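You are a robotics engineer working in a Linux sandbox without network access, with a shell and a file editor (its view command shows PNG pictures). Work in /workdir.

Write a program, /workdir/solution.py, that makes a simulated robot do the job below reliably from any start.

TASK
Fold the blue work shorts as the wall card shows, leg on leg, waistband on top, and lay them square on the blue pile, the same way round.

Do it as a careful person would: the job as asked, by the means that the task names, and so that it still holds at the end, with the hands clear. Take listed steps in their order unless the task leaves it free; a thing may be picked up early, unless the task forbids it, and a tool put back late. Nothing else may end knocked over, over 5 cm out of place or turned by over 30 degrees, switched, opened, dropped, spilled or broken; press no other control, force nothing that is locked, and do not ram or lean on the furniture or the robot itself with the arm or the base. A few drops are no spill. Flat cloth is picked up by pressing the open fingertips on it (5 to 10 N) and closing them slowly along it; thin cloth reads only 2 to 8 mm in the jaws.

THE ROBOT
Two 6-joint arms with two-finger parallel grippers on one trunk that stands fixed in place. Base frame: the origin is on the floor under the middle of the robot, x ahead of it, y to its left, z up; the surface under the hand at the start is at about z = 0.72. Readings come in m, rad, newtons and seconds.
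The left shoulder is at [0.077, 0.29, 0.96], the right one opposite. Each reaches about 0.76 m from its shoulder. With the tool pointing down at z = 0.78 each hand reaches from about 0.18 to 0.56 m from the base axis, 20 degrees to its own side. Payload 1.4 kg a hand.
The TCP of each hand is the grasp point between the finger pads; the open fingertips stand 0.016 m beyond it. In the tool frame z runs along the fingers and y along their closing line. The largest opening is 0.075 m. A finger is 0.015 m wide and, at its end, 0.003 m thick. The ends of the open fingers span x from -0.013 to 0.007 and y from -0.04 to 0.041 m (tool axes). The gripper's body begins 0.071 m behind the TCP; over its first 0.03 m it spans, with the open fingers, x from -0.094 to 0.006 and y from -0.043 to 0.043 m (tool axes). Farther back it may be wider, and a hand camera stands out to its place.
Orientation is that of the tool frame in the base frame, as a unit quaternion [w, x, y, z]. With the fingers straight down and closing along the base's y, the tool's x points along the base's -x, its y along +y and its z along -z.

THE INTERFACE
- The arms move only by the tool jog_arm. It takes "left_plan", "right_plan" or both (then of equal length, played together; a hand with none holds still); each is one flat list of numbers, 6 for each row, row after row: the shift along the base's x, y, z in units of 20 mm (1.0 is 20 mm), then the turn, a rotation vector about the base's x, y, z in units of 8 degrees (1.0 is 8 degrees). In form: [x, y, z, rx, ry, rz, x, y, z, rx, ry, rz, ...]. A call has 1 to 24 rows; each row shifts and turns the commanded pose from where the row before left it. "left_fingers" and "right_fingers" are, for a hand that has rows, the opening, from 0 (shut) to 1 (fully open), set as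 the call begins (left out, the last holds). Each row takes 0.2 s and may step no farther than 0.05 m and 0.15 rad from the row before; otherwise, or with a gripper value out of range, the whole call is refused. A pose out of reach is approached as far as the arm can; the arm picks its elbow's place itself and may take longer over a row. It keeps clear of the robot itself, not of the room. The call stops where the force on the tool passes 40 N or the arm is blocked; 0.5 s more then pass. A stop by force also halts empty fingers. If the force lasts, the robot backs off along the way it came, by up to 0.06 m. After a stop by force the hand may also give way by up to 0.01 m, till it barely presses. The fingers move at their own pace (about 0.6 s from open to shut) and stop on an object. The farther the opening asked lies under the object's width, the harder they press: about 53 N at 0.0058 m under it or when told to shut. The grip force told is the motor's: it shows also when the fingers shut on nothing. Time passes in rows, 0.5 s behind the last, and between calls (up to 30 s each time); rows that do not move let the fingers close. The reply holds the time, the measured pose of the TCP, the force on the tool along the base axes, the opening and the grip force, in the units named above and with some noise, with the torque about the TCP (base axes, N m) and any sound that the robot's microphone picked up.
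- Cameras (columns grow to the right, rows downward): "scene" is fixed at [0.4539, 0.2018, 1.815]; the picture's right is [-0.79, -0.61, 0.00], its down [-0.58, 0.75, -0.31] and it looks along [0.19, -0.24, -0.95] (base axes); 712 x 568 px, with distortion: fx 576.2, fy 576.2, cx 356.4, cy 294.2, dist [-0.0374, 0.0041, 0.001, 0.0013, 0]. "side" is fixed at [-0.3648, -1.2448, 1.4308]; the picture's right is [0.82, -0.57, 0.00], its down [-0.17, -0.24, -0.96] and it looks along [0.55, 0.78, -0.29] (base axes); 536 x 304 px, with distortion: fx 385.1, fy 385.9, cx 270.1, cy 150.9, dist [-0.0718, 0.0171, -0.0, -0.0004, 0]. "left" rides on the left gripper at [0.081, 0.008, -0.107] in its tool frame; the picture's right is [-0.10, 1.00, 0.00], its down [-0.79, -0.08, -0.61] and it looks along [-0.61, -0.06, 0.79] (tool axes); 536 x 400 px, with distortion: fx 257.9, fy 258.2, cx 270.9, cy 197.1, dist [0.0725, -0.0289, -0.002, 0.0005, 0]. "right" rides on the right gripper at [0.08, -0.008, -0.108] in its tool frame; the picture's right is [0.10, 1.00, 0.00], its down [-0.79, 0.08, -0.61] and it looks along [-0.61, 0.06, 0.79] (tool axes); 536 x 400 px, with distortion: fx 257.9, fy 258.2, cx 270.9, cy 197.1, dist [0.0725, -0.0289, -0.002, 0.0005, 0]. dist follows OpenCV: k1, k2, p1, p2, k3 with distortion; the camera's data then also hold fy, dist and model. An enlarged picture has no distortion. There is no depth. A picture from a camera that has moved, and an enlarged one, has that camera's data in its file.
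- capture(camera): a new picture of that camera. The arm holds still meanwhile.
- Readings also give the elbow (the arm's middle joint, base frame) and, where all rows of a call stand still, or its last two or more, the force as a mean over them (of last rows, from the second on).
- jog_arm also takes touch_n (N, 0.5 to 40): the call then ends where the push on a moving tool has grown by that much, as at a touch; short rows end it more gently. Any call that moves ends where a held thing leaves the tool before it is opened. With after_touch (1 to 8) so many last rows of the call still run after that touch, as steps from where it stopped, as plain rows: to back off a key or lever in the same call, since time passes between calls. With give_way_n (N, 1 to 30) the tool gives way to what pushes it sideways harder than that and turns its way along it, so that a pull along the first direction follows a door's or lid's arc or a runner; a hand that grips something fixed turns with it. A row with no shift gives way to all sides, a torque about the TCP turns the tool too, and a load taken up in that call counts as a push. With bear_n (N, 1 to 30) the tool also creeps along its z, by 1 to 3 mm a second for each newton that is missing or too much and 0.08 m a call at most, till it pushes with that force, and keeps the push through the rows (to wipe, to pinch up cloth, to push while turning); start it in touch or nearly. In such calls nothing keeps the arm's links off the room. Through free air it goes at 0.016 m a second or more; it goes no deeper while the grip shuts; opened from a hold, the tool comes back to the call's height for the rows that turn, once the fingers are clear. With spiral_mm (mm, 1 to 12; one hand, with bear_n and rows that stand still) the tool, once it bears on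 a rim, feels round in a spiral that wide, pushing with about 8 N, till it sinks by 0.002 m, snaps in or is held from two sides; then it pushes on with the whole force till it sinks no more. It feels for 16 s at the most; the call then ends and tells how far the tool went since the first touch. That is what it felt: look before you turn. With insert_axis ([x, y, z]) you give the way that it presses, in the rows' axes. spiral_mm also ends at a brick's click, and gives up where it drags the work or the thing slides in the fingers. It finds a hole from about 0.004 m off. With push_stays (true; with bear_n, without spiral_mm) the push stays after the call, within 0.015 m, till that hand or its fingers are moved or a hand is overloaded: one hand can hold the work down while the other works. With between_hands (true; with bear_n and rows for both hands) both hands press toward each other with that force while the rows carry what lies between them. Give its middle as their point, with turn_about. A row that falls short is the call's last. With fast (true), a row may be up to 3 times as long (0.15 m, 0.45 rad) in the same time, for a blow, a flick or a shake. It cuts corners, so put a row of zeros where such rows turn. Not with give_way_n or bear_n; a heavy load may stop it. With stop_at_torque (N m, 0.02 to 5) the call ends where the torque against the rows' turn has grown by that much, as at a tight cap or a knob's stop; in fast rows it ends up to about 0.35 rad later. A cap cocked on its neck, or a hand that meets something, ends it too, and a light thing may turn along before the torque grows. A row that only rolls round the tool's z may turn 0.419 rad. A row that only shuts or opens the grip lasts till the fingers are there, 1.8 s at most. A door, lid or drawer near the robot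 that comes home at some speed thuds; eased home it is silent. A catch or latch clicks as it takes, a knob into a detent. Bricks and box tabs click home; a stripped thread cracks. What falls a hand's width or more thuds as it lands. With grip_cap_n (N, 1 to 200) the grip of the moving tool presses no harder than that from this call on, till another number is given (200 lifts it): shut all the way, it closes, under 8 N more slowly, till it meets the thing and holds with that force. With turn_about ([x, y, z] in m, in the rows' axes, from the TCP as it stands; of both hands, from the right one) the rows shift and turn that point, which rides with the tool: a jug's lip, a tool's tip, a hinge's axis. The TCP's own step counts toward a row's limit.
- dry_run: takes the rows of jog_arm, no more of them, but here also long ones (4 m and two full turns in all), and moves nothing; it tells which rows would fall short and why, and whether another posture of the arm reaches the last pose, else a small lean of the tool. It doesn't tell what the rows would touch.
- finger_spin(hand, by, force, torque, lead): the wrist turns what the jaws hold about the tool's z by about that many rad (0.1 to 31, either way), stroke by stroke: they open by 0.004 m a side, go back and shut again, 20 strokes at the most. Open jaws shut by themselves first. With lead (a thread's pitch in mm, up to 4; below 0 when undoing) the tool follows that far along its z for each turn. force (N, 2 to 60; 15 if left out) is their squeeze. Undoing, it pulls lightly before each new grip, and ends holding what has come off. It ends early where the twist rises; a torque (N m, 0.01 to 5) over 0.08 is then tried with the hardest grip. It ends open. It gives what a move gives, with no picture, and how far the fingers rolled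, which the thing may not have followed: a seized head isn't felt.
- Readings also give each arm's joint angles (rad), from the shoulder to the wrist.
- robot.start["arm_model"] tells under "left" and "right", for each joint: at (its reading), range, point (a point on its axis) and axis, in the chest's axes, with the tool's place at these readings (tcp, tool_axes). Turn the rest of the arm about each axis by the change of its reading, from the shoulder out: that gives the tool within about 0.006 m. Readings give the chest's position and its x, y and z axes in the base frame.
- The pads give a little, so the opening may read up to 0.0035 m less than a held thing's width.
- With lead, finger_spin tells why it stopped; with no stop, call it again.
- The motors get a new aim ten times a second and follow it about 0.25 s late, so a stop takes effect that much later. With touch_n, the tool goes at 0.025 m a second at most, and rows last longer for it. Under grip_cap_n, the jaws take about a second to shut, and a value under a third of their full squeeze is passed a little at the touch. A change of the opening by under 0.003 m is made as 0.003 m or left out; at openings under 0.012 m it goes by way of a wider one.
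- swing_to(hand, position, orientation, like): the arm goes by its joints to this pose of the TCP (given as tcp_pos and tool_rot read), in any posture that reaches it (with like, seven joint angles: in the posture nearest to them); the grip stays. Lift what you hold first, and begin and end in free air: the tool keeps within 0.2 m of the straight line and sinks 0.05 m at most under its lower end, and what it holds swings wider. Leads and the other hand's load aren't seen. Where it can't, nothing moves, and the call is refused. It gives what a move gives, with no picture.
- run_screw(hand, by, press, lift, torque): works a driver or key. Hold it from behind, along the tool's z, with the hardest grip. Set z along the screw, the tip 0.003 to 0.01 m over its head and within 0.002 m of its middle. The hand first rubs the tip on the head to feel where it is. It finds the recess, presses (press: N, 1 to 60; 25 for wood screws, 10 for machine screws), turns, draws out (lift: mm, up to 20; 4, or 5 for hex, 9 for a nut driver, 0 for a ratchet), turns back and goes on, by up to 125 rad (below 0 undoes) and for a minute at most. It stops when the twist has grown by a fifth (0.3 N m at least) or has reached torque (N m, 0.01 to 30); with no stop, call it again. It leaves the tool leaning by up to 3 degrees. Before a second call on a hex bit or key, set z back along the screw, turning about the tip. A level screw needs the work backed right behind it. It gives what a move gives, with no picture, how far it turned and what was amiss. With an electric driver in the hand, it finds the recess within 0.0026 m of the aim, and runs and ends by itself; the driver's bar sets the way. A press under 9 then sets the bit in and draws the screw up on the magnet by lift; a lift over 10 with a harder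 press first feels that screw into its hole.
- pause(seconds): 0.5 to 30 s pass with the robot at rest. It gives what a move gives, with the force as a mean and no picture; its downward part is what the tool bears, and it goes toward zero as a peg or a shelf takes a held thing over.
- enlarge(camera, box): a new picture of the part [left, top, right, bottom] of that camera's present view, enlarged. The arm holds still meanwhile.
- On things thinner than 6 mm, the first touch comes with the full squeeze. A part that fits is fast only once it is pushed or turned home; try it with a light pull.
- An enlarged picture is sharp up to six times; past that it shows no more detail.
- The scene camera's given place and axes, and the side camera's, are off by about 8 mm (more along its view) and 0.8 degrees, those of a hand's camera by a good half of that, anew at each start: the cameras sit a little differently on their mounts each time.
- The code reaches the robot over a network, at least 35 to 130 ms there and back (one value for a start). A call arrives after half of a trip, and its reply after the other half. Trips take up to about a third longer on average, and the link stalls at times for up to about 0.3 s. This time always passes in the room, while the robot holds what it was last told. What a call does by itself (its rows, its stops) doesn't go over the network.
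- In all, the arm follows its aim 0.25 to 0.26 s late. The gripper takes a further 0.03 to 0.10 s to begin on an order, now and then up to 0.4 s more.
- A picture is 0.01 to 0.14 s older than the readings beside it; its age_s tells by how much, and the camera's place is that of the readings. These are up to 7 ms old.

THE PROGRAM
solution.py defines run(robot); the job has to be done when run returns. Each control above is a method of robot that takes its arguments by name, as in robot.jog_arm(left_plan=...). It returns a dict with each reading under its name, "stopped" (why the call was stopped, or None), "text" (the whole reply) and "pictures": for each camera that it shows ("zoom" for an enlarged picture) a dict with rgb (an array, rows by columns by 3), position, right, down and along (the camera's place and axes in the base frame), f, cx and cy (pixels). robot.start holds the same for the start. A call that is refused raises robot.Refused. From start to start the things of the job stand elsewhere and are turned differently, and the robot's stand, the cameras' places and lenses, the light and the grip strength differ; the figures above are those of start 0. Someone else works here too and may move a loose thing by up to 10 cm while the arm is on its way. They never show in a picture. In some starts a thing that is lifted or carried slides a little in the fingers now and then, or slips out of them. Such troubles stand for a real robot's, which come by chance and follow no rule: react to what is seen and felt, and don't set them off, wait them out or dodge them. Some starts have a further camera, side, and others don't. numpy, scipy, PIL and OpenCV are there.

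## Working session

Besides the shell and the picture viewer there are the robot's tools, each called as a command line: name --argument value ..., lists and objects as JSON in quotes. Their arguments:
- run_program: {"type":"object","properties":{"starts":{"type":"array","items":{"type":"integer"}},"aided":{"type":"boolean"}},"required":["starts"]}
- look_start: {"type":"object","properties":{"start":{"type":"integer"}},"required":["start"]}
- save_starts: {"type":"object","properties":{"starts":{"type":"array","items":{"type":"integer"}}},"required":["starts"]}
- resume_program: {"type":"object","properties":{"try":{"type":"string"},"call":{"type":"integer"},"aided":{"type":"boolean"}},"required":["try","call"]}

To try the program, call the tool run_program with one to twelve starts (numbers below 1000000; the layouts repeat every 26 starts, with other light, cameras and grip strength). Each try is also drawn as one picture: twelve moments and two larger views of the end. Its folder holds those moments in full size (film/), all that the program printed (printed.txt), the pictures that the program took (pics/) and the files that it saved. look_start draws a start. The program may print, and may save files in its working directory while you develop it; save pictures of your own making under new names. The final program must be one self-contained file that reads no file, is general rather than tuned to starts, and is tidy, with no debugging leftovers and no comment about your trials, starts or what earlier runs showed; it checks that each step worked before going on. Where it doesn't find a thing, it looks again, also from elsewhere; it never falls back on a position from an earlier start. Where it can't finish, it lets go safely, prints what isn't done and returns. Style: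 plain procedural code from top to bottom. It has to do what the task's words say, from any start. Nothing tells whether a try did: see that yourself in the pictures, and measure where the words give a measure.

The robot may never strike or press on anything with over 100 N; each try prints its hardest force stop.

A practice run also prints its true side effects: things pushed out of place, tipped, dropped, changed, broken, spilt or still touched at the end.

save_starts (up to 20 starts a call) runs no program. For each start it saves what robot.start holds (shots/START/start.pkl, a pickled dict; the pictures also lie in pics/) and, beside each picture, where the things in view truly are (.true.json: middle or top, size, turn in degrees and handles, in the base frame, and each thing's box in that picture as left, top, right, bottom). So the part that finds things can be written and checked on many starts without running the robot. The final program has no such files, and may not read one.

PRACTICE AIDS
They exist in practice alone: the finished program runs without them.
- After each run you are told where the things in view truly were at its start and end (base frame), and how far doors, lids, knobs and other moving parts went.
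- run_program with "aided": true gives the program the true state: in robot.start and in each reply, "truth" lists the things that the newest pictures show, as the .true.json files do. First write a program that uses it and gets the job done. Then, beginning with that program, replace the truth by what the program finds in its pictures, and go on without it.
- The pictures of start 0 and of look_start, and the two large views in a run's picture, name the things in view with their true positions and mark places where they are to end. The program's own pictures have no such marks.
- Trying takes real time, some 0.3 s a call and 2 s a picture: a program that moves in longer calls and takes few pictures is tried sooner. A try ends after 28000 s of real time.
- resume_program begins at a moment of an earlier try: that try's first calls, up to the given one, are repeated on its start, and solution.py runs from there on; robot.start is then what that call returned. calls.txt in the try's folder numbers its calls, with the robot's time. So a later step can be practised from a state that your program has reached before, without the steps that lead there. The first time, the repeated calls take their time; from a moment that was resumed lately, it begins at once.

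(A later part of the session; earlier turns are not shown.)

run_program --starts '[1,3,4,5,6,7,10,11,13,19,14,17]' --aided true

```text
start 1: the program ran to its end; ended at 236 s after 185 calls; force stops 0; side effects: none; picture: runs/037_start1/film.png
truly, at the start (base frame, m): blue work shorts middle [0.457, -0.032, 0.723], its own corners (two of the hem, then the upper outer ends) [[0.203, 0.272, 0.727], [0.236, -0.361, 0.726], [0.708, -0.218, 0.727], [0.688, 0.174, 0.731]], the middle of its top edge [0.699, -0.02, 0.722], 100% lying open
truly, at the end (base frame, m): blue work shorts middle [0.466, 0.529, 0.761], its own corners (two of the hem, then the upper outer ends) [[0.529, 0.349, 0.76], [0.552, 0.364, 0.76], [0.632, 0.485, 0.755], [0.622, 0.489, 0.77]], the middle of its top edge [0.607, 0.678, 0.764], 32% lying open; folded blue work shorts middle [0.486, 0.506, 0.744], turned -86.0 degrees; folded blue work shorts middle [0.467, 0.505, 0.728], turned -89.0 degrees; door lever middle [-0.011, 0.766, 1.021], turned to -0.0 degrees (shut 0.0, open 40.0)
truly, parts that move: door lever turns from 0 (shut) to 40 (open) degrees: -0 at the start, -0 to -0 on the way, -0 at the end
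The shorts lie folded on the pile.

start 3: the program ran to its end; ended at 234 s after 185 calls; force stops 0; side effects: none; picture: runs/037_start3/film.png
truly, at the start (base frame, m): blue work shorts middle [0.477, 0.014, 0.723], its own corners (two of the hem, then the upper outer ends) [[0.225, 0.32, 0.726], [0.254, -0.314, 0.726], [0.727, -0.173, 0.727], [0.709, 0.219, 0.731]], the middle of its top edge [0.719, 0.025, 0.722], 100% lying open; folded blue work shorts middle [0.489, 0.534, 0.744], turned -99.0 degrees; 22 mm equal elbow middle [0.554, -0.496, 1.048], turned -106.0 degrees
truly, at the end (base frame, m): blue work shorts middle [0.481, 0.565, 0.761], its own corners (two of the hem, then the upper outer ends) [[0.501, 0.378, 0.759], [0.545, 0.393, 0.757], [0.623, 0.476, 0.755], [0.624, 0.49, 0.769]], the middle of its top edge [0.653, 0.67, 0.761], 32% lying open; folded blue work shorts middle [0.489, 0.534, 0.744], turned -99.0 degrees; folded blue work shorts middle [0.473, 0.544, 0.728], turned -102.0 degrees
truly, parts that move: door lever turns from 0 (shut) to 40 (open) degrees: -0 at the start, -0 to -0 on the way, -0 at the end
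The shorts lie folded on the pile.

start 4: the program ran to its end; ended at 236 s after 185 calls; force stops 0; side effects: none; picture: runs/037_start4/film.png
truly, at the start (base frame, m): blue work shorts middle [0.503, 0.071, 0.723], its own corners (two of the hem, then the upper outer ends) [[0.268, 0.39, 0.727], [0.262, -0.244, 0.726], [0.743, -0.13, 0.727], [0.746, 0.263, 0.731]], the middle of its top edge [0.745, 0.069, 0.722], 100% lying open; folded blue work shorts middle [0.471, 0.628, 0.744], turned -86.0 degrees; folded blue work shorts middle [0.452, 0.627, 0.728], turned -89.0 degrees
truly, at the end (base frame, m): blue work shorts middle [0.465, 0.667, 0.761], its own corners (two of the hem, then the upper outer ends) [[0.522, 0.476, 0.762], [0.554, 0.514, 0.757], [0.625, 0.634, 0.752], [0.621, 0.623, 0.766]], the middle of its top edge [0.603, 0.813, 0.767], 32% lying open; folded blue work shorts middle [0.471, 0.628, 0.744], turned -86.0 degrees; folded blue work shorts middle [0.452, 0.627, 0.728], turned -89.0 degrees; door lever middle [-0.011, 0.866, 1.021], turned to -0.0 degrees (shut 0.0, open 40.0)
truly, parts that move: door lever turns from 0 (shut) to 40 (open) degrees: -0 at the start, -0 to -0 on the way, -0 at the end
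The shorts lie folded on the pile.

start 5: the program ran to its end; ended at 232 s after 189 calls; force stops 0; side effects: none; picture: runs/037_start5/film.png
truly, at the start (base frame, m): blue work shorts middle [0.548, 0.026, 0.723], its own corners (two of the hem, then the upper outer ends) [[0.315, 0.346, 0.727], [0.306, -0.288, 0.727], [0.787, -0.176, 0.727], [0.792, 0.217, 0.731]], the middle of its top edge [0.79, 0.022, 0.722], 100% lying open
truly, at the end (base frame, m): blue work shorts middle [0.468, 0.602, 0.76], its own corners (two of the hem, then the upper outer ends) [[0.504, 0.414, 0.753], [0.524, 0.416, 0.756], [0.635, 0.554, 0.756], [0.618, 0.543, 0.764]], the middle of its top edge [0.625, 0.736, 0.767], 32% lying open; folded blue work shorts middle [0.485, 0.569, 0.744], turned -93.0 degrees; folded blue work shorts middle [0.464, 0.572, 0.728], turned -96.0 degrees; door lever middle [0.039, 0.816, 1.021], turned to -0.0 degrees (shut 0.0, open 40.0)
truly, parts that move: door lever turns from 0 (shut) to 40 (open) degrees: -0 at the start, -0 to -0 on the way, -0 at the end
The shorts lie folded on the pile.

start 6: the program ran to its end; ended at 234 s after 185 calls; force stops 0; side effects: none; picture: runs/037_start6/film.png
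truly, at the start (base frame, m): blue work shorts middle [0.464, -0.032, 0.723], its own corners (two of the hem, then the upper outer ends) [[0.233, 0.29, 0.726], [0.22, -0.344, 0.726], [0.701, -0.235, 0.727], [0.709, 0.157, 0.731]], the middle of its top edge [0.706, -0.037, 0.722], 100% lying open; 22 mm equal elbow middle [0.554, -0.546, 1.048], turned -106.0 degrees
truly, at the end (base frame, m): blue work shorts middle [0.396, 0.546, 0.761], its own corners (two of the hem, then the upper outer ends) [[0.484, 0.381, 0.753], [0.499, 0.389, 0.76], [0.567, 0.525, 0.756], [0.558, 0.531, 0.768]], the middle of its top edge [0.515, 0.714, 0.761], 32% lying open; folded blue work shorts middle [0.418, 0.518, 0.744], turned -80.0 degrees; folded blue work shorts middle [0.401, 0.52, 0.728], turned -83.0 degrees; door lever middle [-0.011, 0.766, 1.021], turned to -0.0 degrees (shut 0.0, open 40.0)
truly, parts that move: door lever turns from 0 (shut) to 40 (open) degrees: -0 at the start, -0 to -0 on the way, -0 at the end
The shorts lie folded on the pile.

start 7: the program ran to its end; ended at 228 s after 185 calls; force stops 0; side effects: none; picture: runs/037_start7/film.png
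truly, at the start (base frame, m): blue work shorts middle [0.461, 0.01, 0.723], its own corners (two of the hem, then the upper outer ends) [[0.231, 0.332, 0.726], [0.216, -0.302, 0.726], [0.698, -0.194, 0.727], [0.706, 0.199, 0.731]], the middle of its top edge [0.703, 0.004, 0.722], 100% lying open
truly, at the end (base frame, m): blue work shorts middle [0.416, 0.585, 0.761], its own corners (two of the hem, then the upper outer ends) [[0.441, 0.394, 0.754], [0.461, 0.398, 0.76], [0.561, 0.506, 0.75], [0.554, 0.511, 0.769]], the middle of its top edge [0.585, 0.696, 0.761], 32% lying open; folded blue work shorts middle [0.422, 0.562, 0.744], turned -96.0 degrees; folded blue work shorts middle [0.403, 0.57, 0.728], turned -99.0 degrees; door lever middle [-0.011, 0.816, 1.021], turned to -0.0 degrees (shut 0.0, open 40.0)
truly, parts that move: door lever turns from 0 (shut) to 40 (open) degrees: -0 at the start, -0 to -0 on the way, -0 at the end
The shorts lie folded on the pile.

start 10: the program ran to its end; ended at 225 s after 185 calls; force stops 0; side effects: none; picture: runs/037_start10/film.png
truly, at the start (base frame, m): blue work shorts middle [0.441, -0.037, 0.723], its own corners (two of the hem, then the upper outer ends) [[0.216, 0.289, 0.726], [0.191, -0.345, 0.726], [0.675, -0.245, 0.727], [0.689, 0.148, 0.731]], the middle of its top edge [0.683, -0.046, 0.722], 100% lying open
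truly, at the end (base frame, m): blue work shorts middle [0.33, 0.542, 0.761], its own corners (two of the hem, then the upper outer ends) [[0.383, 0.36, 0.745], [0.421, 0.384, 0.751], [0.487, 0.485, 0.755], [0.485, 0.496, 0.77]], the middle of its top edge [0.48, 0.678, 0.76], 32% lying open; folded blue work shorts middle [0.345, 0.532, 0.744], turned -87.0 degrees; folded blue work shorts middle [0.325, 0.53, 0.728], turned -90.0 degrees
truly, parts that move: door lever turns from 0 (shut) to 40 (open) degrees: -0 at the start, -0 to -0 on the way, -0 at the end
The shorts lie folded on the pile.

start 11: the program ran to its end; ended at 230 s after 185 calls; force stops 0; side effects: none; picture: runs/037_start11/film.png
truly, at the start (base frame, m): blue work shorts middle [0.421, 0.045, 0.723], its own corners (two of the hem, then the upper outer ends) [[0.183, 0.362, 0.726], [0.183, -0.272, 0.726], [0.662, -0.154, 0.727], [0.662, 0.239, 0.731]], the middle of its top edge [0.663, 0.045, 0.722], 100% lying open; folded blue work shorts middle [0.394, 0.563, 0.744], turned -82.0 degrees; folded blue work shorts middle [0.376, 0.564, 0.728], turned -84.0 degrees
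truly, at the end (base frame, m): blue work shorts middle [0.383, 0.582, 0.761], its own corners (two of the hem, then the upper outer ends) [[0.459, 0.414, 0.752], [0.504, 0.444, 0.745], [0.546, 0.546, 0.755], [0.541, 0.559, 0.768]], the middle of its top edge [0.509, 0.737, 0.76], 32% lying open; folded blue work shorts middle [0.394, 0.563, 0.744], turned -82.0 degrees; folded blue work shorts middle [0.376, 0.564, 0.728], turned -84.0 degrees
truly, parts that move: door lever turns from 0 (shut) to 40 (open) degrees: -0 at the start, -0 to -0 on the way, -0 at the end
The shorts lie folded on the pile.

start 13: the program ran to its end; ended at 244 s after 185 calls; force stops 0; side effects: none; picture: runs/037_start13/film.png
truly, at the start (base frame, m): blue work shorts middle [0.462, -0.086, 0.723], its own corners (two of the hem, then the upper outer ends) [[0.215, 0.224, 0.726], [0.234, -0.41, 0.726], [0.709, -0.277, 0.727], [0.697, 0.115, 0.731]], the middle of its top edge [0.704, -0.079, 0.722], 100% lying open
truly, at the end (base frame, m): blue work shorts middle [0.308, 0.49, 0.76], its own corners (two of the hem, then the upper outer ends) [[0.33, 0.309, 0.733], [0.37, 0.306, 0.748], [0.453, 0.418, 0.757], [0.457, 0.436, 0.77]], the middle of its top edge [0.466, 0.614, 0.759], 32% lying open; folded blue work shorts middle [0.33, 0.48, 0.744], turned -86.0 degrees; folded blue work shorts middle [0.311, 0.478, 0.728], turned -89.0 degrees
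truly, parts that move: door lever turns from 0 (shut) to 40 (open) degrees: -0 at the start, -0 to -0 on the way, -0 at the end
The shorts lie folded on the pile.

start 19: the program ran to its end; ended at 227 s after 185 calls; force stops 0; side effects: none; picture: runs/037_start19/film.png
truly, at the start (base frame, m): blue work shorts middle [0.434, 0.077, 0.723], its own corners (two of the hem, then the upper outer ends) [[0.202, 0.398, 0.726], [0.191, -0.236, 0.726], [0.672, -0.126, 0.727], [0.679, 0.267, 0.731]], the middle of its top edge [0.676, 0.073, 0.722], 100% lying open; folded blue work shorts middle [0.406, 0.598, 0.744], turned -85.0 degrees; folded blue work shorts middle [0.387, 0.597, 0.728], turned -87.0 degrees
truly, at the end (base frame, m): blue work shorts middle [0.393, 0.625, 0.761], its own corners (two of the hem, then the upper outer ends) [[0.462, 0.465, 0.753], [0.493, 0.461, 0.756], [0.547, 0.564, 0.758], [0.545, 0.588, 0.77]], the middle of its top edge [0.537, 0.759, 0.755], 31% lying open; folded blue work shorts middle [0.406, 0.598, 0.744], turned -85.0 degrees; folded blue work shorts middle [0.387, 0.597, 0.728], turned -87.0 degrees
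truly, parts that move: door lever turns from 0 (shut) to 40 (open) degrees: -0 at the start, -0 to -0 on the way, -0 at the end
The shorts lie folded on the pile.

start 14: the program ran to its end; ended at 236 s after 185 calls; force stops 0; side effects: none; picture: runs/037_start14/film.png
truly, at the start (base frame, m): blue work shorts middle [0.455, -0.021, 0.723], its own corners (two of the hem, then the upper outer ends) [[0.215, 0.294, 0.726], [0.22, -0.34, 0.726], [0.698, -0.217, 0.727], [0.694, 0.175, 0.731]], the middle of its top edge [0.697, -0.019, 0.722], 100% lying open
truly, at the end (base frame, m): blue work shorts middle [0.344, 0.525, 0.761], its own corners (two of the hem, then the upper outer ends) [[0.364, 0.334, 0.757], [0.4, 0.347, 0.758], [0.508, 0.468, 0.755], [0.495, 0.463, 0.765]], the middle of its top edge [0.502, 0.654, 0.768], 33% lying open; folded blue work shorts middle [0.362, 0.5, 0.744], turned -90.0 degrees; folded blue work shorts middle [0.342, 0.498, 0.728], turned -93.0 degrees
truly, parts that move: door lever turns from 0 (shut) to 40 (open) degrees: -0 at the start, -0 to -0 on the way, -0 at the end
The shorts lie folded on the pile.

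start 17: the program ran to its end; ended at 225 s after 185 calls; force stops 0; side effects: none; picture: runs/037_start17/film.png
truly, at the start (base frame, m): blue work shorts middle [0.471, -0.055, 0.723], its own corners (two of the hem, then the upper outer ends) [[0.233, 0.262, 0.726], [0.233, -0.372, 0.726], [0.712, -0.254, 0.727], [0.712, 0.139, 0.731]], the middle of its top edge [0.713, -0.055, 0.722], 100% lying open; folded blue work shorts middle [0.441, 0.457, 0.744], turned -91.0 degrees
truly, at the end (base frame, m): blue work shorts middle [0.428, 0.487, 0.76], its own corners (two of the hem, then the upper outer ends) [[0.473, 0.295, 0.758], [0.494, 0.316, 0.754], [0.602, 0.457, 0.753], [0.585, 0.441, 0.762]], the middle of its top edge [0.574, 0.634, 0.769], 33% lying open; folded blue work shorts middle [0.441, 0.457, 0.744], turned -91.0 degrees; folded blue work shorts middle [0.421, 0.457, 0.728], turned -93.0 degrees
truly, parts that move: door lever turns from 0 (shut) to 40 (open) degrees: -0 at the start, -0 to -0 on the way, -0 at the end
The shorts lie folded on the pile.
```

```bash
cd /workdir && cat dev/dbg.py dev/y3.py dev/mk.py dev/fin.py dev/k9.py
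```

```text
# ======== development harness ========
import pickle, copy, base64, traceback, sys
np.set_printoptions(precision=3, suppress=True, linewidth=200)
LOG={'pics':[], 'states':{}, 'n':0, 'truth':None}
OUT=open('log.txt','w')
def say(*a): print(*a,file=OUT); OUT.flush()
def snapshot(): return copy.deepcopy({k:v for k,v in state.items() if k not in('robot','reply','views')})
class Proxy:
    def __init__(s,r): s.r=r; s.start=r.start; s.Refused=r.Refused
    def __getattr__(s,name):
        f=getattr(s.r,name)
        def call(**kw):
            r=f(**kw); LOG['n']+=1
            if name!='capture': LOG['last']={k:v for k,v in r.items() if k not in('pictures','truth')}
            LOG['states'][LOG['n']]=(snapshot(),LOG.get('last'),LOG.get('frame'))
            if name=='capture':
                c=kw['camera']; p=dict(r['pictures'][c]); p['rgb']=cv2.imencode('.png',p['rgb'])[1]
                LOG['pics'].append(dict(n=LOG['n'],cam=c,pic=p,reply={k:v for k,v in state['reply'].items() if 'joint' in k},truth=r.get('truth')))
                for t in r.get('truth') or []:
                    if 'own_corners' in t: LOG['truth']=t
                    if 'folded' in t['name'] and abs(t['centre'][2]-0.744)<0.003: LOG['pile']=np.r_[t['centre'][:2],t['yaw']+90]
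            return r
        return call
_move=move
def move(way,*a,**kw):
    ok=_move(way,*a,**kw); r=state['reply']; who=sys._getframe(1).f_code.co_name
    for h in way[0]:
        p,R=where(h); g,Gm=state['aim'][h] if ok else way[-1][h]
        say(f"#{LOG['n']} {who:12s} t={r['t']:.1f} {h[0]} p={p} e={((p-g)*1000).round()} r={np.degrees(Rotation.from_matrix(R@Gm.T).as_rotvec()).round()} z={R[:,2].round(2)} F={r[h+'_wrist_force']} w={r[h+'_width']}")
    extra=[l for l in r['text'].split('\n') if not l.startswith(('t:','left_','right_','chest','left joints','right joints','stops so far'))]
    if extra or not ok: say('   >>',ok,extra); print('#',LOG['n'],who,ok,extra)
    return ok
_locate=locate
def locate(views,shape,guess,*a,**kw):
    state['fit']=None; r=_locate(views,shape,guess,*a,**kw); f=state.pop('fit')
    say(f"#{LOG['n']} locate {sys._getframe(1+(sys._getframe(1).f_code.co_name=='find')).f_code.co_name} {[v['camera'][0] for v in views]} guess {guess} -> {r}", '' if f is None else 'agree %.2f differ %.2f doubt %s n %d'%f)
    return r
def tplace(c,own):
    c=np.array(c)[:,:2]; own=np.array(own); a=c-c.mean(0); b=own-own.mean(0)
    th=np.degrees(np.arctan2((b[:,0]*a[:,1]-b[:,1]*a[:,0]).sum(),(a*b).sum())); return placed(own.mean(0),c.mean(0),th)
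OWN=np.array([[0,.317],[0,-.317],[.479,-.196],[.479,.196]])
def tcorners():
    "true corners B,B',A',A in the program's frame"
    c=np.array(LOG['truth']['own_corners']); return np.c_[on_table(LOG['frame'],c[:,:2]),c[:,2]]
def tshow(tag=''):
    t=LOG['truth']
    if t and LOG.get('frame') is not None: say(f"#{LOG['n']} TRUTH {tag}",tcorners().round(3).tolist(),'top',t['top_z'],'centre',on_table(LOG['frame'],t['centre'][:2]),'open',t.get('lies_open'))
PK=np.array([(0.135,0.152),(0.131,-0.040),(0.061,-0.137)])
def tpacket():
    t=LOG['truth']; TP=LOG.get('pile'); P=state['pile']
    if not t or TP is None: return
    c=in_own(TP,np.array(t['own_corners'])[:,:2]); neck=in_own(TP,t['neck'][:2]); allp=np.vstack([c,neck,in_own(TP,np.array(t['corners'])[:,:2])]); pl=tplace(np.array([neck,c[2],c[1]]),PK)
    say(f"#{LOG['n']} LAYERS hitch {(in_own(P,where('left')[0][:2])*1e3).round()} B-B' {((c[0]-c[1])@spin(pl[2])*1e3).round()} A-A' {((c[3]-c[2])@spin(pl[2])*1e3).round()} B' {((in_own(pl,c[1]))*1e3).round()} edges {((np.r_[allp.min(0),allp.max(0)]-[-.139,-.1585,.139,.1585])*1e3).round()} heading {pl[2]:.1f} top {t['top_z']}")
_out=sticks_out
def sticks_out(*a):
    r=_out(*a); say(f"#{LOG['n']} STICKS {r*1e3:.1f}"); return r
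_adjust=adjust
def adjust(*a):
    r=_adjust(*a); say('FITS',np.round(r[1],2),np.mean(r[1]).round(2)); return r
_tow=tow_path
def tow_path(*a):
    r=_tow(*a); say('TOW',*a,'umax',r[:,0].max().round(3),'end heading',round(trail(r,*a[1:])[-1],1)); return r
_look=look
def look(*a,**kw):
    LOG['truth']=None; v=_look(*a,**kw); tshow(sys._getframe(1).f_code.co_name)
    if sys._getframe(1).f_code.co_name in('lay_on_pile','entry'): tpacket()
    return v
_survey=survey
def survey():
    _survey(); ts=[t for p in LOG['pics'] for t in p['truth'] or [] if 'own_corners' in t]
    say('survey',state['home'],state['pile'])
    for c in state['errors']: say('   ',c,np.degrees(state['errors'][c][:9]).round(1),(state['errors'][c][9:]*1e3).round(1))
    if ts:
        S=tplace(ts[-1]['own_corners'],OWN); d=state['home'][2]-S[2]; LOG['frame']=placed(S[:2],state['home'][:2],d)
        P=LOG['pile']; msg=f"shorts err {(state['home']-S)*[1e3,1e3,1]} pile err in frame {(state['pile']-np.r_[on_table(LOG['frame'],P[:2]),P[2]+d])*[1e3,1e3,1]}"
        say(msg)
_run=run
def run(robot):
    robot=Proxy(robot)
    try:
        if 'RESUME' in globals():
            near=[x for x in pickle.loads(base64.b64decode(RESUME))]
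            first=robot.start if 'left_tcp_pos' in robot.start else robot.r.pause(seconds=0.5)
            n,st,last,fr=min(near,key=lambda x:np.abs(np.array(x[2]['left_joint angles']+x[2]['right_joint angles'])-(first['left_joint angles']+first['right_joint angles'])).sum())
            state.update(st,robot=robot,reply=first); LOG.update(n=n+(first is not robot.start),frame=fr,last=last); entry()
        elif 'entry' in globals(): begin(robot); entry()
        else: _run(robot)
    except Exception: traceback.print_exc(file=sys.stdout); say(traceback.format_exc())
    finally: pickle.dump(LOG,open('log.pkl','wb'))
def entry():
    _run(state['robot']); P=state['pile']
    if LOG['truth'] and LOG['truth']['lies_open']<0.36:
        for v in (0.11,0.04,-0.03,-0.09):
            p={'left':pose(on_table(P,(-0.112,v)),0.045,P[2]+90,(15,P[2]+90),(10,P[2]+180))}
            move([raised(p,0.06)],fingers=0); press(p,12); lift(p)
        move([{'left': pose((0.26, P[1] - 0.1), 0.31, 35, (18, 30))}],fingers=1); look()
import sys,glob,pickle,base64,os
# mk.py final | dev [entry.py] [RUN:CALL ...]
core=''.join(open(f).read() for f in sorted(glob.glob('/workdir/src/*.py')))
a=sys.argv[1:]
if a[0]=='final': out=core
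else:
    out=core+open('/workdir/dev/dbg.py').read(); res=[]
    kf='/workdir/dev/keys.pkl'; K=pickle.load(open(kf,'rb')) if os.path.exists(kf) else {}
    for d in os.listdir('/workdir/shots'):
        if int(d) not in K: st=pickle.load(open(f'/workdir/shots/{d}/start.pkl','rb')); K[int(d)]=st['left_joint angles']+st['right_joint angles']+st['left_wrist_force']+st['right_wrist_force']+list(st['pictures']['scene']['position'])
    pickle.dump(K,open(kf,'wb')); K={k:[round(float(x),3) for x in v] for k,v in K.items()}
    out+=f'''
KEYS={K}
def start_number():
    st=state['robot'].start; v=np.r_[st['left_joint angles'],st['right_joint angles'],st['left_wrist_force'],st['right_wrist_force'],st['pictures']['scene']['position']]
    return min(KEYS,key=lambda k:(np.abs(v-KEYS[k])*np.r_[[1]*14,[0.002]*6,[1]*3]).sum())
'''
    for x in a[1:]:
        if x.endswith('.py'): out+='\n'+open(x).read()
        else:
            run,n=x.split(':'); L=pickle.load(open(f'/workdir/runs/{run}/log.pkl','rb')); res.append((int(n),)+L['states'][int(n)])
    if res: out+='\nRESUME='+repr(base64.b64encode(pickle.dumps(res)))+'\n'
open('/workdir/solution.py','w').write(out); compile(out,'s','exec')
exec(open('/workdir/dev/top.py').read())
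import re
ims=[]
for d in sorted(glob.glob(f'/workdir/runs/{sys.argv[1]}_*'),key=lambda s:int(s.split('start')[1])):
    r=d.split('/')[-1]; T=open(d+'/log.txt').read().split('\n')
    lay=[l for l in T if 'LAYERS' in l]; w=[l.split('w=')[1] for l in T if re.match(r'#\d+ pinch',l)]
    print(r.split('start')[1],*[l for l in T if 'VARIANT' in l],'w',[round(float(x)*1e3,1) for x in w if float(x)<0.02],'headings',[l.split('heading ')[1].split()[0] for l in lay])
    for l in lay[:1]+lay[-1:]: print('    ',l.split('LAYERS')[1])
    n=scenes(r)[-1]; views_of(r,[n]); c=state['pile'][:2]
    if '-s' not in sys.argv and lay: n+=1
    ims.append(draw(r,n,[(FOLDED_CUT,state['pile'])],centre=c if lay else (0.5,0),half=0.24 if lay else 0.48,res=0.0016 if lay else 0.0032,z=0.045 if lay else 0.01))
grid(ims,6)
"layer offsets by stage"
exec(open('/workdir/dev/off.py').read())
import re
for d in sorted(glob.glob(f'/workdir/runs/{sys.argv[1]}_*'),key=lambda s:int(s.split('start')[1])):
    T=open(d+'/log.txt').read().split('\n'); tr=[(int(l[1:].split()[0]),l.split()[2],np.array(eval(l[l.index('[['):l.index(']]')+2]))) for l in T if ' TRUTH ' in l]
    f=[t for t in tr if t[1]=='fold_leg_on_leg']; s=[t for t in tr if t[1]=='turn_strip']; out=[]
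    if len(f)<3: continue
    hand=lambda n,h:[np.array(re.search(r'p=\[(.*?)\]',l)[1].split(),float) for l in T if re.match(r'#\d+ \S+ +t=\S+ %s p='%h,l) and int(l[1:].split()[0])<=n][-1]
    for n,w,c in f[1:]+s[:1]:
        th=direction(c[2,:2]-c[1,:2])-direction((0.479,0.121)); R=spin(th)
        out.append(f"A {((c[3,:2]-c[2,:2])@R*1e3).round()} B {((c[0,:2]-c[1,:2])@R*1e3).round()}")
    n,w,c=f[2]; th=direction(c[2,:2]-c[1,:2])-direction((0.479,0.121)); R=spin(th); pl=placed((0.479,-0.196),c[2,:2],th)
    n1=f[1][0]; land=[in_own(pl,hand(n1+1,h)[:2])*1e3 for h in 'lr']
    n0,_,c0=[t for t in tr if t[1]=='approach' and t[0]<f[0][0]][-1]; npinch=max(int(l[1:].split()[0]) for l in T if re.match(r'#\d+ press',l) and int(l[1:].split()[0])<f[0][0])
    g=[(hand(npinch,h)[:2]-c0[k,:2])@spin(t)*1e3 for h,k,t in(('l',3,92),('r',0,108))]
    print(d.split('start')[1],'grip-corner',g[0].round(),g[1].round(),'land',land[0].round(),land[1].round(),'|',' | '.join(out[1:]))
```

```bash
cd /workdir && for s in 1 3 4 5 6 7 10 11 13 14 17 19; do echo "== $s"; grep -E "FITS|STICKS|TOW|LAYERS|pile err|>>" runs/037_start$s/log.txt | cut -c1-200 | sed 's/FITS.*\] /FITS /'; done
```

```text
== 1
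FITS 0.83
FITS 0.92
shorts err [-2.984 -1.282  0.263] pile err in frame [-1.552  2.097 -0.293]
#99 STICKS 1.7
#147 LAYERS hitch [ -98. -349.] B-B' [-35.  12.] A-A' [-7.  4.] B' [  51. -147.] edges [ -97. -500.  -13. -478.] heading -25.4 top 0.791
TOW [-0.098 -0.349] -23.0 [-0.095  0.12 ] umax 0.049 end heading 0.1
#151 LAYERS hitch [  24. -117.] B-B' [-25.  14.] A-A' [-6.  4.] B' [  51. -148.] edges [ -59. -241.   47. -255.] heading -54.6 top 0.828
TOW [ 0.024 -0.117] -53.97552287699513 [-0.093  0.112] umax 0.056 end heading -0.1
#155 LAYERS hitch [ 47. -29.] B-B' [-25.   5.] A-A' [-6.  4.] B' [  50. -151.] edges [ -24. -169.   85. -171.] heading -46.7 top 0.826
TOW [ 0.047 -0.029] -46.26430431355624 [-0.093  0.118] umax 0.047 end heading 0.1
#160 LAYERS hitch [-110.  133.] B-B' [-23. -13.] A-A' [-9.  6.] B' [  52. -148.] edges [ 7. -0.  5.  5.] heading 1.7 top 0.8
#165 LAYERS hitch [-234.  -72.] B-B' [-23. -14.] A-A' [-9.  5.] B' [  52. -148.] edges [-2. -1.  5.  5.] heading 1.5 top 0.79
#165 STICKS 8.6
#185 LAYERS hitch [-220.  -85.] B-B' [-24. -13.] A-A' [-10.   5.] B' [  51. -149.] edges [-3. -1.  5.  5.] heading 1.2 top 0.782
== 3
FITS 0.86
FITS 0.94
shorts err [ 0.841 -0.943 -0.012] pile err in frame [-1.938  2.38  -0.518]
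#99 STICKS 2.6
#147 LAYERS hitch [ -37. -350.] B-B' [-42.  12.] A-A' [-1. 13.] B' [  62. -134.] edges [   2. -495.   59. -480.] heading -16.5 top 0.787
TOW [-0.037 -0.35 ] -17.50234932336025 [-0.095  0.12 ] umax 0.026 end heading 0.1
#151 LAYERS hitch [  15. -121.] B-B' [-41.  10.] A-A' [-1. 13.] B' [  62. -135.] edges [ -32. -265.   72. -258.] heading -40.4 top 0.823
TOW [ 0.015 -0.121] -44.127855726476206 [-0.094  0.106] umax 0.043 end heading 0.1
#155 LAYERS hitch [ 36. -35.] B-B' [-41.   6.] A-A' [-1. 13.] B' [  62. -136.] edges [  -6. -185.   93. -174.] heading -38.8 top 0.822
TOW [ 0.036 -0.035] -37.50811763716386 [-0.097  0.116] umax 0.036 end heading -0.1
#160 LAYERS hitch [-108.  130.] B-B' [-41. -20.] A-A' [-1. 14.] B' [  62. -135.] edges [7. 6. 2. 1.] heading 2.1 top 0.804
#165 LAYERS hitch [-226. -120.] B-B' [-41. -20.] A-A' [-1. 15.] B' [  62. -135.] edges [4. 6. 2. 1.] heading 1.8 top 0.785
#165 STICKS 14.9
#185 LAYERS hitch [-208. -135.] B-B' [-42. -20.] A-A' [-1. 14.] B' [  62. -135.] edges [3. 6. 2. 1.] heading 1.8 top 0.783
== 4
FITS 0.75
FITS 0.9
shorts err [0.488 2.616 0.226] pile err in frame [-3.919  1.048 -0.302]
#99 STICKS 6.7
#147 LAYERS hitch [ -92. -380.] B-B' [-42.  -7.] A-A' [ -6. -13.] B' [  54. -145.] edges [ -84. -523.   -4. -509.] heading -20.8 top 0.79
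TOW [-0.092 -0.38 ] -23.0 [-0.095  0.12 ] umax 0.044 end heading 0.2
#151 LAYERS hitch [  22. -140.] B-B' [-40. -18.] A-A' [ -6. -14.] B' [  55. -145.] edges [ -58. -258.   62. -280.] heading -48.6 top 0.827
TOW [ 0.022 -0.14 ] -46.95991837226724 [-0.085  0.114] umax 0.034 end heading -0.0
#155 LAYERS hitch [ 27. -23.] B-B' [-43. -20.] A-A' [ -6. -14.] B' [  53. -146.] edges [ -17. -162.   94. -161.] heading -35.4 top 0.827
TOW [ 0.027 -0.023] -34.652506601144815 [-0.088  0.117] umax 0.027 end heading 0.0
#160 LAYERS hitch [-99. 136.] B-B' [-37. -34.] A-A' [ -5. -11.] B' [  56. -143.] edges [15.  3. 15. 21.] heading 2.2 top 0.806
#165 LAYERS hitch [-230.  -66.] B-B' [-37. -34.] A-A' [ -4. -11.] B' [  55. -143.] edges [14.  3. 15. 21.] heading 2.2 top 0.788
#165 STICKS 15.2
#185 LAYERS hitch [-211.  -81.] B-B' [-36. -35.] A-A' [ -5. -11.] B' [  55. -143.] edges [11.  3. 15. 21.] heading 1.8 top 0.787
== 5
FITS 0.68
FITS 0.8
shorts err [-4.214 -3.174  0.314] pile err in frame [-0.049  3.035 -0.593]
#103 STICKS 9.5
#151 LAYERS hitch [ -53. -349.] B-B' [-20.  31.] A-A' [-16. -13.] B' [  41. -163.] edges [ -53. -500.   35. -469.] heading -23.3 top 0.794
TOW [-0.053 -0.349] -23.0 [-0.095  0.12 ] umax 0.033 end heading 0.1
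#155 LAYERS hitch [  18. -123.] B-B' [-19.  29.] A-A' [-15. -14.] B' [  41. -164.] edges [ -45. -249.   73. -257.] heading -45.8 top 0.833
TOW [ 0.018 -0.123] -44.66386626565966 [-0.096  0.116] umax 0.035 end heading 0.0
#159 LAYERS hitch [ 27. -38.] B-B' [-17.  20.] A-A' [-16. -14.] B' [  39. -165.] edges [ -19. -181.   92. -174.] heading -38.8 top 0.831
TOW [ 0.027 -0.038] -37.53656471941699 [-0.097  0.119] umax 0.027 end heading -0.0
#164 LAYERS hitch [-116.  135.] B-B' [-21.  -2.] A-A' [-17. -10.] B' [  42. -163.] edges [ 2.  5. 12. 17.] heading 1.9 top 0.808
#169 LAYERS hitch [-227.  -97.] B-B' [-21.  -2.] A-A' [-17. -10.] B' [  42. -163.] edges [ 2.  5. 12. 18.] heading 1.9 top 0.785
#169 STICKS 11.8
#189 LAYERS hitch [-210. -108.] B-B' [-20.  -3.] A-A' [-17. -11.] B' [  42. -163.] edges [ 1.  5. 12. 17.] heading 1.5 top 0.778
== 6
FITS 0.83
FITS 0.91
shorts err [-2.758 -1.685  0.445] pile err in frame [-2.282  4.817 -0.205]
#99 STICKS 3.0
#147 LAYERS hitch [ -66. -347.] B-B' [-32.  26.] A-A' [-6.  5.] B' [  47. -150.] edges [ -48. -488.   26. -470.] heading -23.8 top 0.795
TOW [-0.066 -0.347] -23.0 [-0.095  0.12 ] umax 0.036 end heading -0.0
#151 LAYERS hitch [  18. -117.] B-B' [-15.  19.] A-A' [-7.  5.] B' [  47. -152.] edges [ -51. -238.   64. -255.] heading -48.3 top 0.831
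TOW [ 0.018 -0.117] -49.19922174586965 [-0.094  0.11 ] umax 0.05 end heading 0.0
#155 LAYERS hitch [ 40. -29.] B-B' [-14.  19.] A-A' [-6.  6.] B' [  45. -155.] edges [ -16. -168.   92. -171.] heading -43.8 top 0.827
TOW [ 0.04  -0.029] -45.13535875120588 [-0.096  0.118] umax 0.044 end heading 0.1
#160 LAYERS hitch [-113.  133.] B-B' [-17.  -6.] A-A' [-7.  8.] B' [  49. -152.] edges [26. 11.  9. 18.] heading 2.7 top 0.805
#165 LAYERS hitch [-174.  -59.] B-B' [-17.  -6.] A-A' [-6.  9.] B' [  49. -152.] edges [-0. 11.  9. 18.] heading 2.6 top 0.783
#165 STICKS 8.5
#185 LAYERS hitch [-161.  -73.] B-B' [-16.  -5.] A-A' [-7.  8.] B' [  48. -152.] edges [-2. 12.  9. 18.] heading 2.5 top 0.783
== 7
FITS 0.8
FITS 0.91
shorts err [-2.634  1.417 -0.34 ] pile err in frame [-1.264  2.258  0.013]
#99 STICKS 1.6
#147 LAYERS hitch [   1. -347.] B-B' [-60.  44.] A-A' [55. -1.] B' [  76. -156.] edges [  25. -500.   90. -474.] heading -23.5 top 0.791
TOW [ 0.001 -0.347] -20.63983932631659 [-0.095  0.12 ] umax 0.02 end heading 0.0
#151 LAYERS hitch [  12. -129.] B-B' [-37.  26.] A-A' [-6.  1.] B' [  49. -154.] edges [  -9. -273.   82. -263.] heading -34.0 top 0.827
TOW [ 0.012 -0.129] -32.93504677561194 [-0.084  0.113] umax 0.014 end heading 0.1
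#155 LAYERS hitch [  4. -41.] B-B' [-37.  28.] A-A' [-6.  1.] B' [  48. -155.] edges [   3. -193.   80. -177.] heading -28.6 top 0.824
TOW [ 0.004 -0.041] -28.632366579692246 [-0.086  0.115] umax 0.007 end heading -0.0
#160 LAYERS hitch [-96. 132.] B-B' [-19.  -8.] A-A' [-6.  4.] B' [  53. -152.] edges [ 9. -8.  8. -8.] heading -1.4 top 0.805
#165 LAYERS hitch [-168. -103.] B-B' [-19.  -8.] A-A' [-6.  4.] B' [  53. -152.] edges [ 9. -8.  8.  4.] heading -1.4 top 0.781
#165 STICKS 12.2
#185 LAYERS hitch [-150. -115.] B-B' [-19.  -7.] A-A' [-8.  4.] B' [  53. -152.] edges [ 7. -7.  9.  5.] heading -1.5 top 0.781
== 10
FITS 0.82
FITS 0.88
shorts err [ 3.821  1.656 -0.301] pile err in frame [-2.866 -5.641 -0.168]
#99 STICKS 2.5
#147 LAYERS hitch [  15. -357.] B-B' [-37.  13.] A-A' [-1.  9.] B' [  61. -135.] edges [  33. -513.  110. -497.] heading -21.7 top 0.788
TOW [ 0.015 -0.357] -23.0 [-0.095  0.12 ] umax 0.023 end heading 0.0
#151 LAYERS hitch [  14. -129.] B-B' [-36.  12.] A-A' [-0.  9.] B' [  61. -136.] edges [  -5. -274.   88. -266.] heading -31.5 top 0.826
TOW [ 0.014 -0.129] -30.26611569928236 [-0.089  0.101] umax 0.016 end heading -0.0
#155 LAYERS hitch [  6. -37.] B-B' [-35.   7.] A-A' [-1.  8.] B' [  59. -139.] edges [   3. -188.   86. -172.] heading -26.9 top 0.823
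TOW [ 0.006 -0.037] -25.4582183483027 [-0.089  0.104] umax 0.006 end heading -0.1
#160 LAYERS hitch [-102.  119.] B-B' [-39. -22.] A-A' [-1. 12.] B' [  60. -138.] edges [ 12. -15.   3. -13.] heading 0.3 top 0.799
#165 LAYERS hitch [-108.  -82.] B-B' [-38. -22.] A-A' [-1. 11.] B' [  60. -138.] edges [  6. -15.   4. -19.] heading 0.1 top 0.789
#165 STICKS 21.8
#185 LAYERS hitch [-93. -93.] B-B' [-39. -22.] A-A' [-1. 11.] B' [  60. -138.] edges [  1. -15.   3. -18.] heading 0.0 top 0.782
== 11
FITS 0.74
FITS 0.83
shorts err [ 0.585  3.334 -0.064] pile err in frame [-1.083 -7.19   0.67 ]
#99 STICKS 5.8
#147 LAYERS hitch [ -45. -352.] B-B' [-58.  10.] A-A' [-3. 14.] B' [  63. -133.] edges [ -15. -503.   53. -488.] heading -15.8 top 0.792
TOW [-0.045 -0.352] -23.0 [-0.095  0.12 ] umax 0.028 end heading -0.2
#151 LAYERS hitch [  15. -120.] B-B' [-56.   1.] A-A' [-2. 14.] B' [  64. -133.] edges [ -39. -266.   69. -259.] heading -39.2 top 0.828
TOW [ 0.015 -0.12 ] -44.778871144979355 [-0.087  0.103] umax 0.044 end heading 0.0
#155 LAYERS hitch [ 36. -22.] B-B' [-57.  -3.] A-A' [-2. 13.] B' [  62. -135.] edges [  -9. -176.   94. -160.] heading -35.2 top 0.825
TOW [ 0.036 -0.022] -39.75932106561539 [-0.086  0.106] umax 0.037 end heading 0.0
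#160 LAYERS hitch [-101.  122.] B-B' [-50. -19.] A-A' [-2. 15.] B' [  64. -133.] edges [16.  2.  9. -1.] heading 5.0 top 0.804
#165 LAYERS hitch [-163.  -66.] B-B' [-50. -19.] A-A' [-3. 15.] B' [  64. -133.] edges [12.  2. 10. -1.] heading 5.1 top 0.789
#165 STICKS 14.1
#185 LAYERS hitch [-145.  -76.] B-B' [-51. -19.] A-A' [-2. 14.] B' [  64. -133.] edges [ 9.  2.  9. -2.] heading 5.1 top 0.782
== 13
FITS 0.77
FITS 0.85
shorts err [ 2.825  0.773 -0.144] pile err in frame [ 1.685 -1.183 -0.64 ]
#99 STICKS 1.8
#147 LAYERS hitch [  23. -355.] B-B' [-38.  20.] A-A' [ 5. 15.] B' [  57. -150.] edges [  37. -531.  119. -495.] heading -21.2 top 0.785
TOW [ 0.023 -0.355] -23.0 [-0.095  0.12 ] umax 0.026 end heading 0.0
#151 LAYERS hitch [  12. -129.] B-B' [-37.  17.] A-A' [ 5. 16.] B' [  57. -150.] edges [ -12. -290.   90. -266.] heading -29.9 top 0.82
TOW [ 0.012 -0.129] -28.360678488910878 [-0.087  0.119] umax 0.012 end heading -0.0
#155 LAYERS hitch [ -6. -33.] B-B' [-37.  14.] A-A' [ 5. 16.] B' [  55. -152.] edges [ -13. -199.   76. -168.] heading -24.1 top 0.822
TOW [-0.006 -0.033] -23.532119720277112 [-0.086  0.122] umax -0.005 end heading 0.1
#160 LAYERS hitch [-95. 137.] B-B' [-39.   1.] A-A' [ 3. 17.] B' [  56. -151.] edges [-26. -18.   6.   3.] heading -6.4 top 0.793
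#165 LAYERS hitch [-97. -82.] B-B' [-39.   1.] A-A' [ 4. 17.] B' [  56. -151.] edges [-28. -18.   7.  -0.] heading -6.6 top 0.782
#165 STICKS 23.9
#185 LAYERS hitch [-81. -92.] B-B' [-40.   1.] A-A' [ 3. 18.] B' [  56. -151.] edges [-29. -18.   7.   1.] heading -6.6 top 0.779
== 14
FITS 0.71
FITS 0.85
shorts err [-5.79  -3.383  0.332] pile err in frame [ 0.252  5.22  -0.254]
#99 STICKS 2.6
#147 LAYERS hitch [  28. -353.] B-B' [-38.  14.] A-A' [-12. -10.] B' [  45. -156.] edges [  21. -500.  120. -474.] heading -24.3 top 0.787
TOW [ 0.028 -0.353] -23.0 [-0.095  0.12 ] umax 0.029 end heading -0.1
#151 LAYERS hitch [  15. -129.] B-B' [-38.  13.] A-A' [-12. -10.] B' [  44. -157.] edges [ -11. -269.   96. -260.] heading -27.4 top 0.825
TOW [ 0.015 -0.129] -24.852833092228412 [-0.088  0.117] umax 0.015 end heading -0.1
#155 LAYERS hitch [ -8. -33.] B-B' [-37.   5.] A-A' [-11. -10.] B' [  43. -158.] edges [  -9. -177.   78. -170.] heading -20.2 top 0.827
TOW [-0.008 -0.033] -19.614658638189727 [-0.087  0.121] umax -0.008 end heading -0.1
#160 LAYERS hitch [-101.  136.] B-B' [-34. -14.] A-A' [-13.  -7.] B' [  45. -154.] edges [-12.  -7.   7.  -3.] heading -2.4 top 0.802
#165 LAYERS hitch [-103.  -82.] B-B' [-34. -15.] A-A' [-13.  -7.] B' [  46. -154.] edges [-21.  -7.   7.   2.] heading -2.6 top 0.78
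#165 STICKS 14.9
#185 LAYERS hitch [-94. -96.] B-B' [-35. -15.] A-A' [-13.  -6.] B' [  46. -154.] edges [-23.  -7.   7.   4.] heading -2.6 top 0.78
== 17
FITS 0.77
FITS 0.89
shorts err [-5.145 -2.086  0.25 ] pile err in frame [-1.672  5.118  0.116]
#99 STICKS 3.3
#147 LAYERS hitch [ -38. -350.] B-B' [-25.   0.] A-A' [-16. -17.] B' [  41. -154.] edges [ -33. -481.   58. -477.] heading -24.4 top 0.79
TOW [-0.038 -0.35 ] -23.0 [-0.095  0.12 ] umax 0.028 end heading 0.1
#151 LAYERS hitch [  16. -117.] B-B' [-24.   1.] A-A' [-17. -17.] B' [  41. -156.] edges [ -47. -232.   78. -254.] heading -45.6 top 0.828
TOW [ 0.016 -0.117] -47.43569238329055 [-0.096  0.105] umax 0.052 end heading -0.0
#155 LAYERS hitch [ 40. -22.] B-B' [-25.  -9.] A-A' [-16. -17.] B' [  40. -158.] edges [ -15. -153.  105. -164.] heading -42.4 top 0.826
TOW [ 0.04  -0.022] -44.21962296296213 [-0.099  0.115] umax 0.043 end heading 0.1
#160 LAYERS hitch [-114.  129.] B-B' [-21. -20.] A-A' [-18. -14.] B' [  40. -159.] edges [16. -3. 22. 25.] heading 3.2 top 0.802
#165 LAYERS hitch [-183.  -91.] B-B' [-21. -20.] A-A' [-18. -14.] B' [  40. -159.] edges [-2. -3. 22. 25.] heading 3.2 top 0.781
#165 STICKS 10.7
#185 LAYERS hitch [-169. -103.] B-B' [-22. -20.] A-A' [-18. -15.] B' [  40. -159.] edges [-3. -3. 22. 25.] heading 3.2 top 0.782
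== 19
FITS 0.85
FITS 0.91
shorts err [ 2.83  -0.187  0.037] pile err in frame [ 0.175 -0.174  0.186]
#99 STICKS 3.4
#147 LAYERS hitch [ -38. -352.] B-B' [-40.  18.] A-A' [ 3. 22.] B' [  63. -137.] edges [ -15. -508.   62. -481.] heading -21.5 top 0.788
TOW [-0.038 -0.352] -23.0 [-0.095  0.12 ] umax 0.028 end heading 0.1
#151 LAYERS hitch [  15. -130.] B-B' [-40.  18.] A-A' [ 3. 22.] B' [  63. -138.] edges [ -34. -273.   69. -261.] heading -43.5 top 0.826
TOW [ 0.015 -0.13 ] -48.45720555573332 [-0.092  0.103] umax 0.054 end heading -0.0
#155 LAYERS hitch [ 44. -37.] B-B' [-40.  17.] A-A' [ 2. 22.] B' [  62. -140.] edges [  -6. -189.   95. -171.] heading -42.9 top 0.822
TOW [ 0.044 -0.037] -41.572327971253436 [-0.094  0.117] umax 0.044 end heading -0.1
#160 LAYERS hitch [-102.  132.] B-B' [-32.   6.] A-A' [ 1. 23.] B' [  64. -138.] edges [11. 14.  6. -2.] heading 1.0 top 0.806
#165 LAYERS hitch [-175.  -73.] B-B' [-32.   6.] A-A' [ 2. 24.] B' [  64. -138.] edges [10. 14.  6.  8.] heading 1.0 top 0.785
#165 STICKS 14.3
#185 LAYERS hitch [-155.  -84.] B-B' [-30.   7.] A-A' [ 0. 24.] B' [  63. -138.] edges [ 8. 14.  6.  9.] heading 0.7 top 0.785
```

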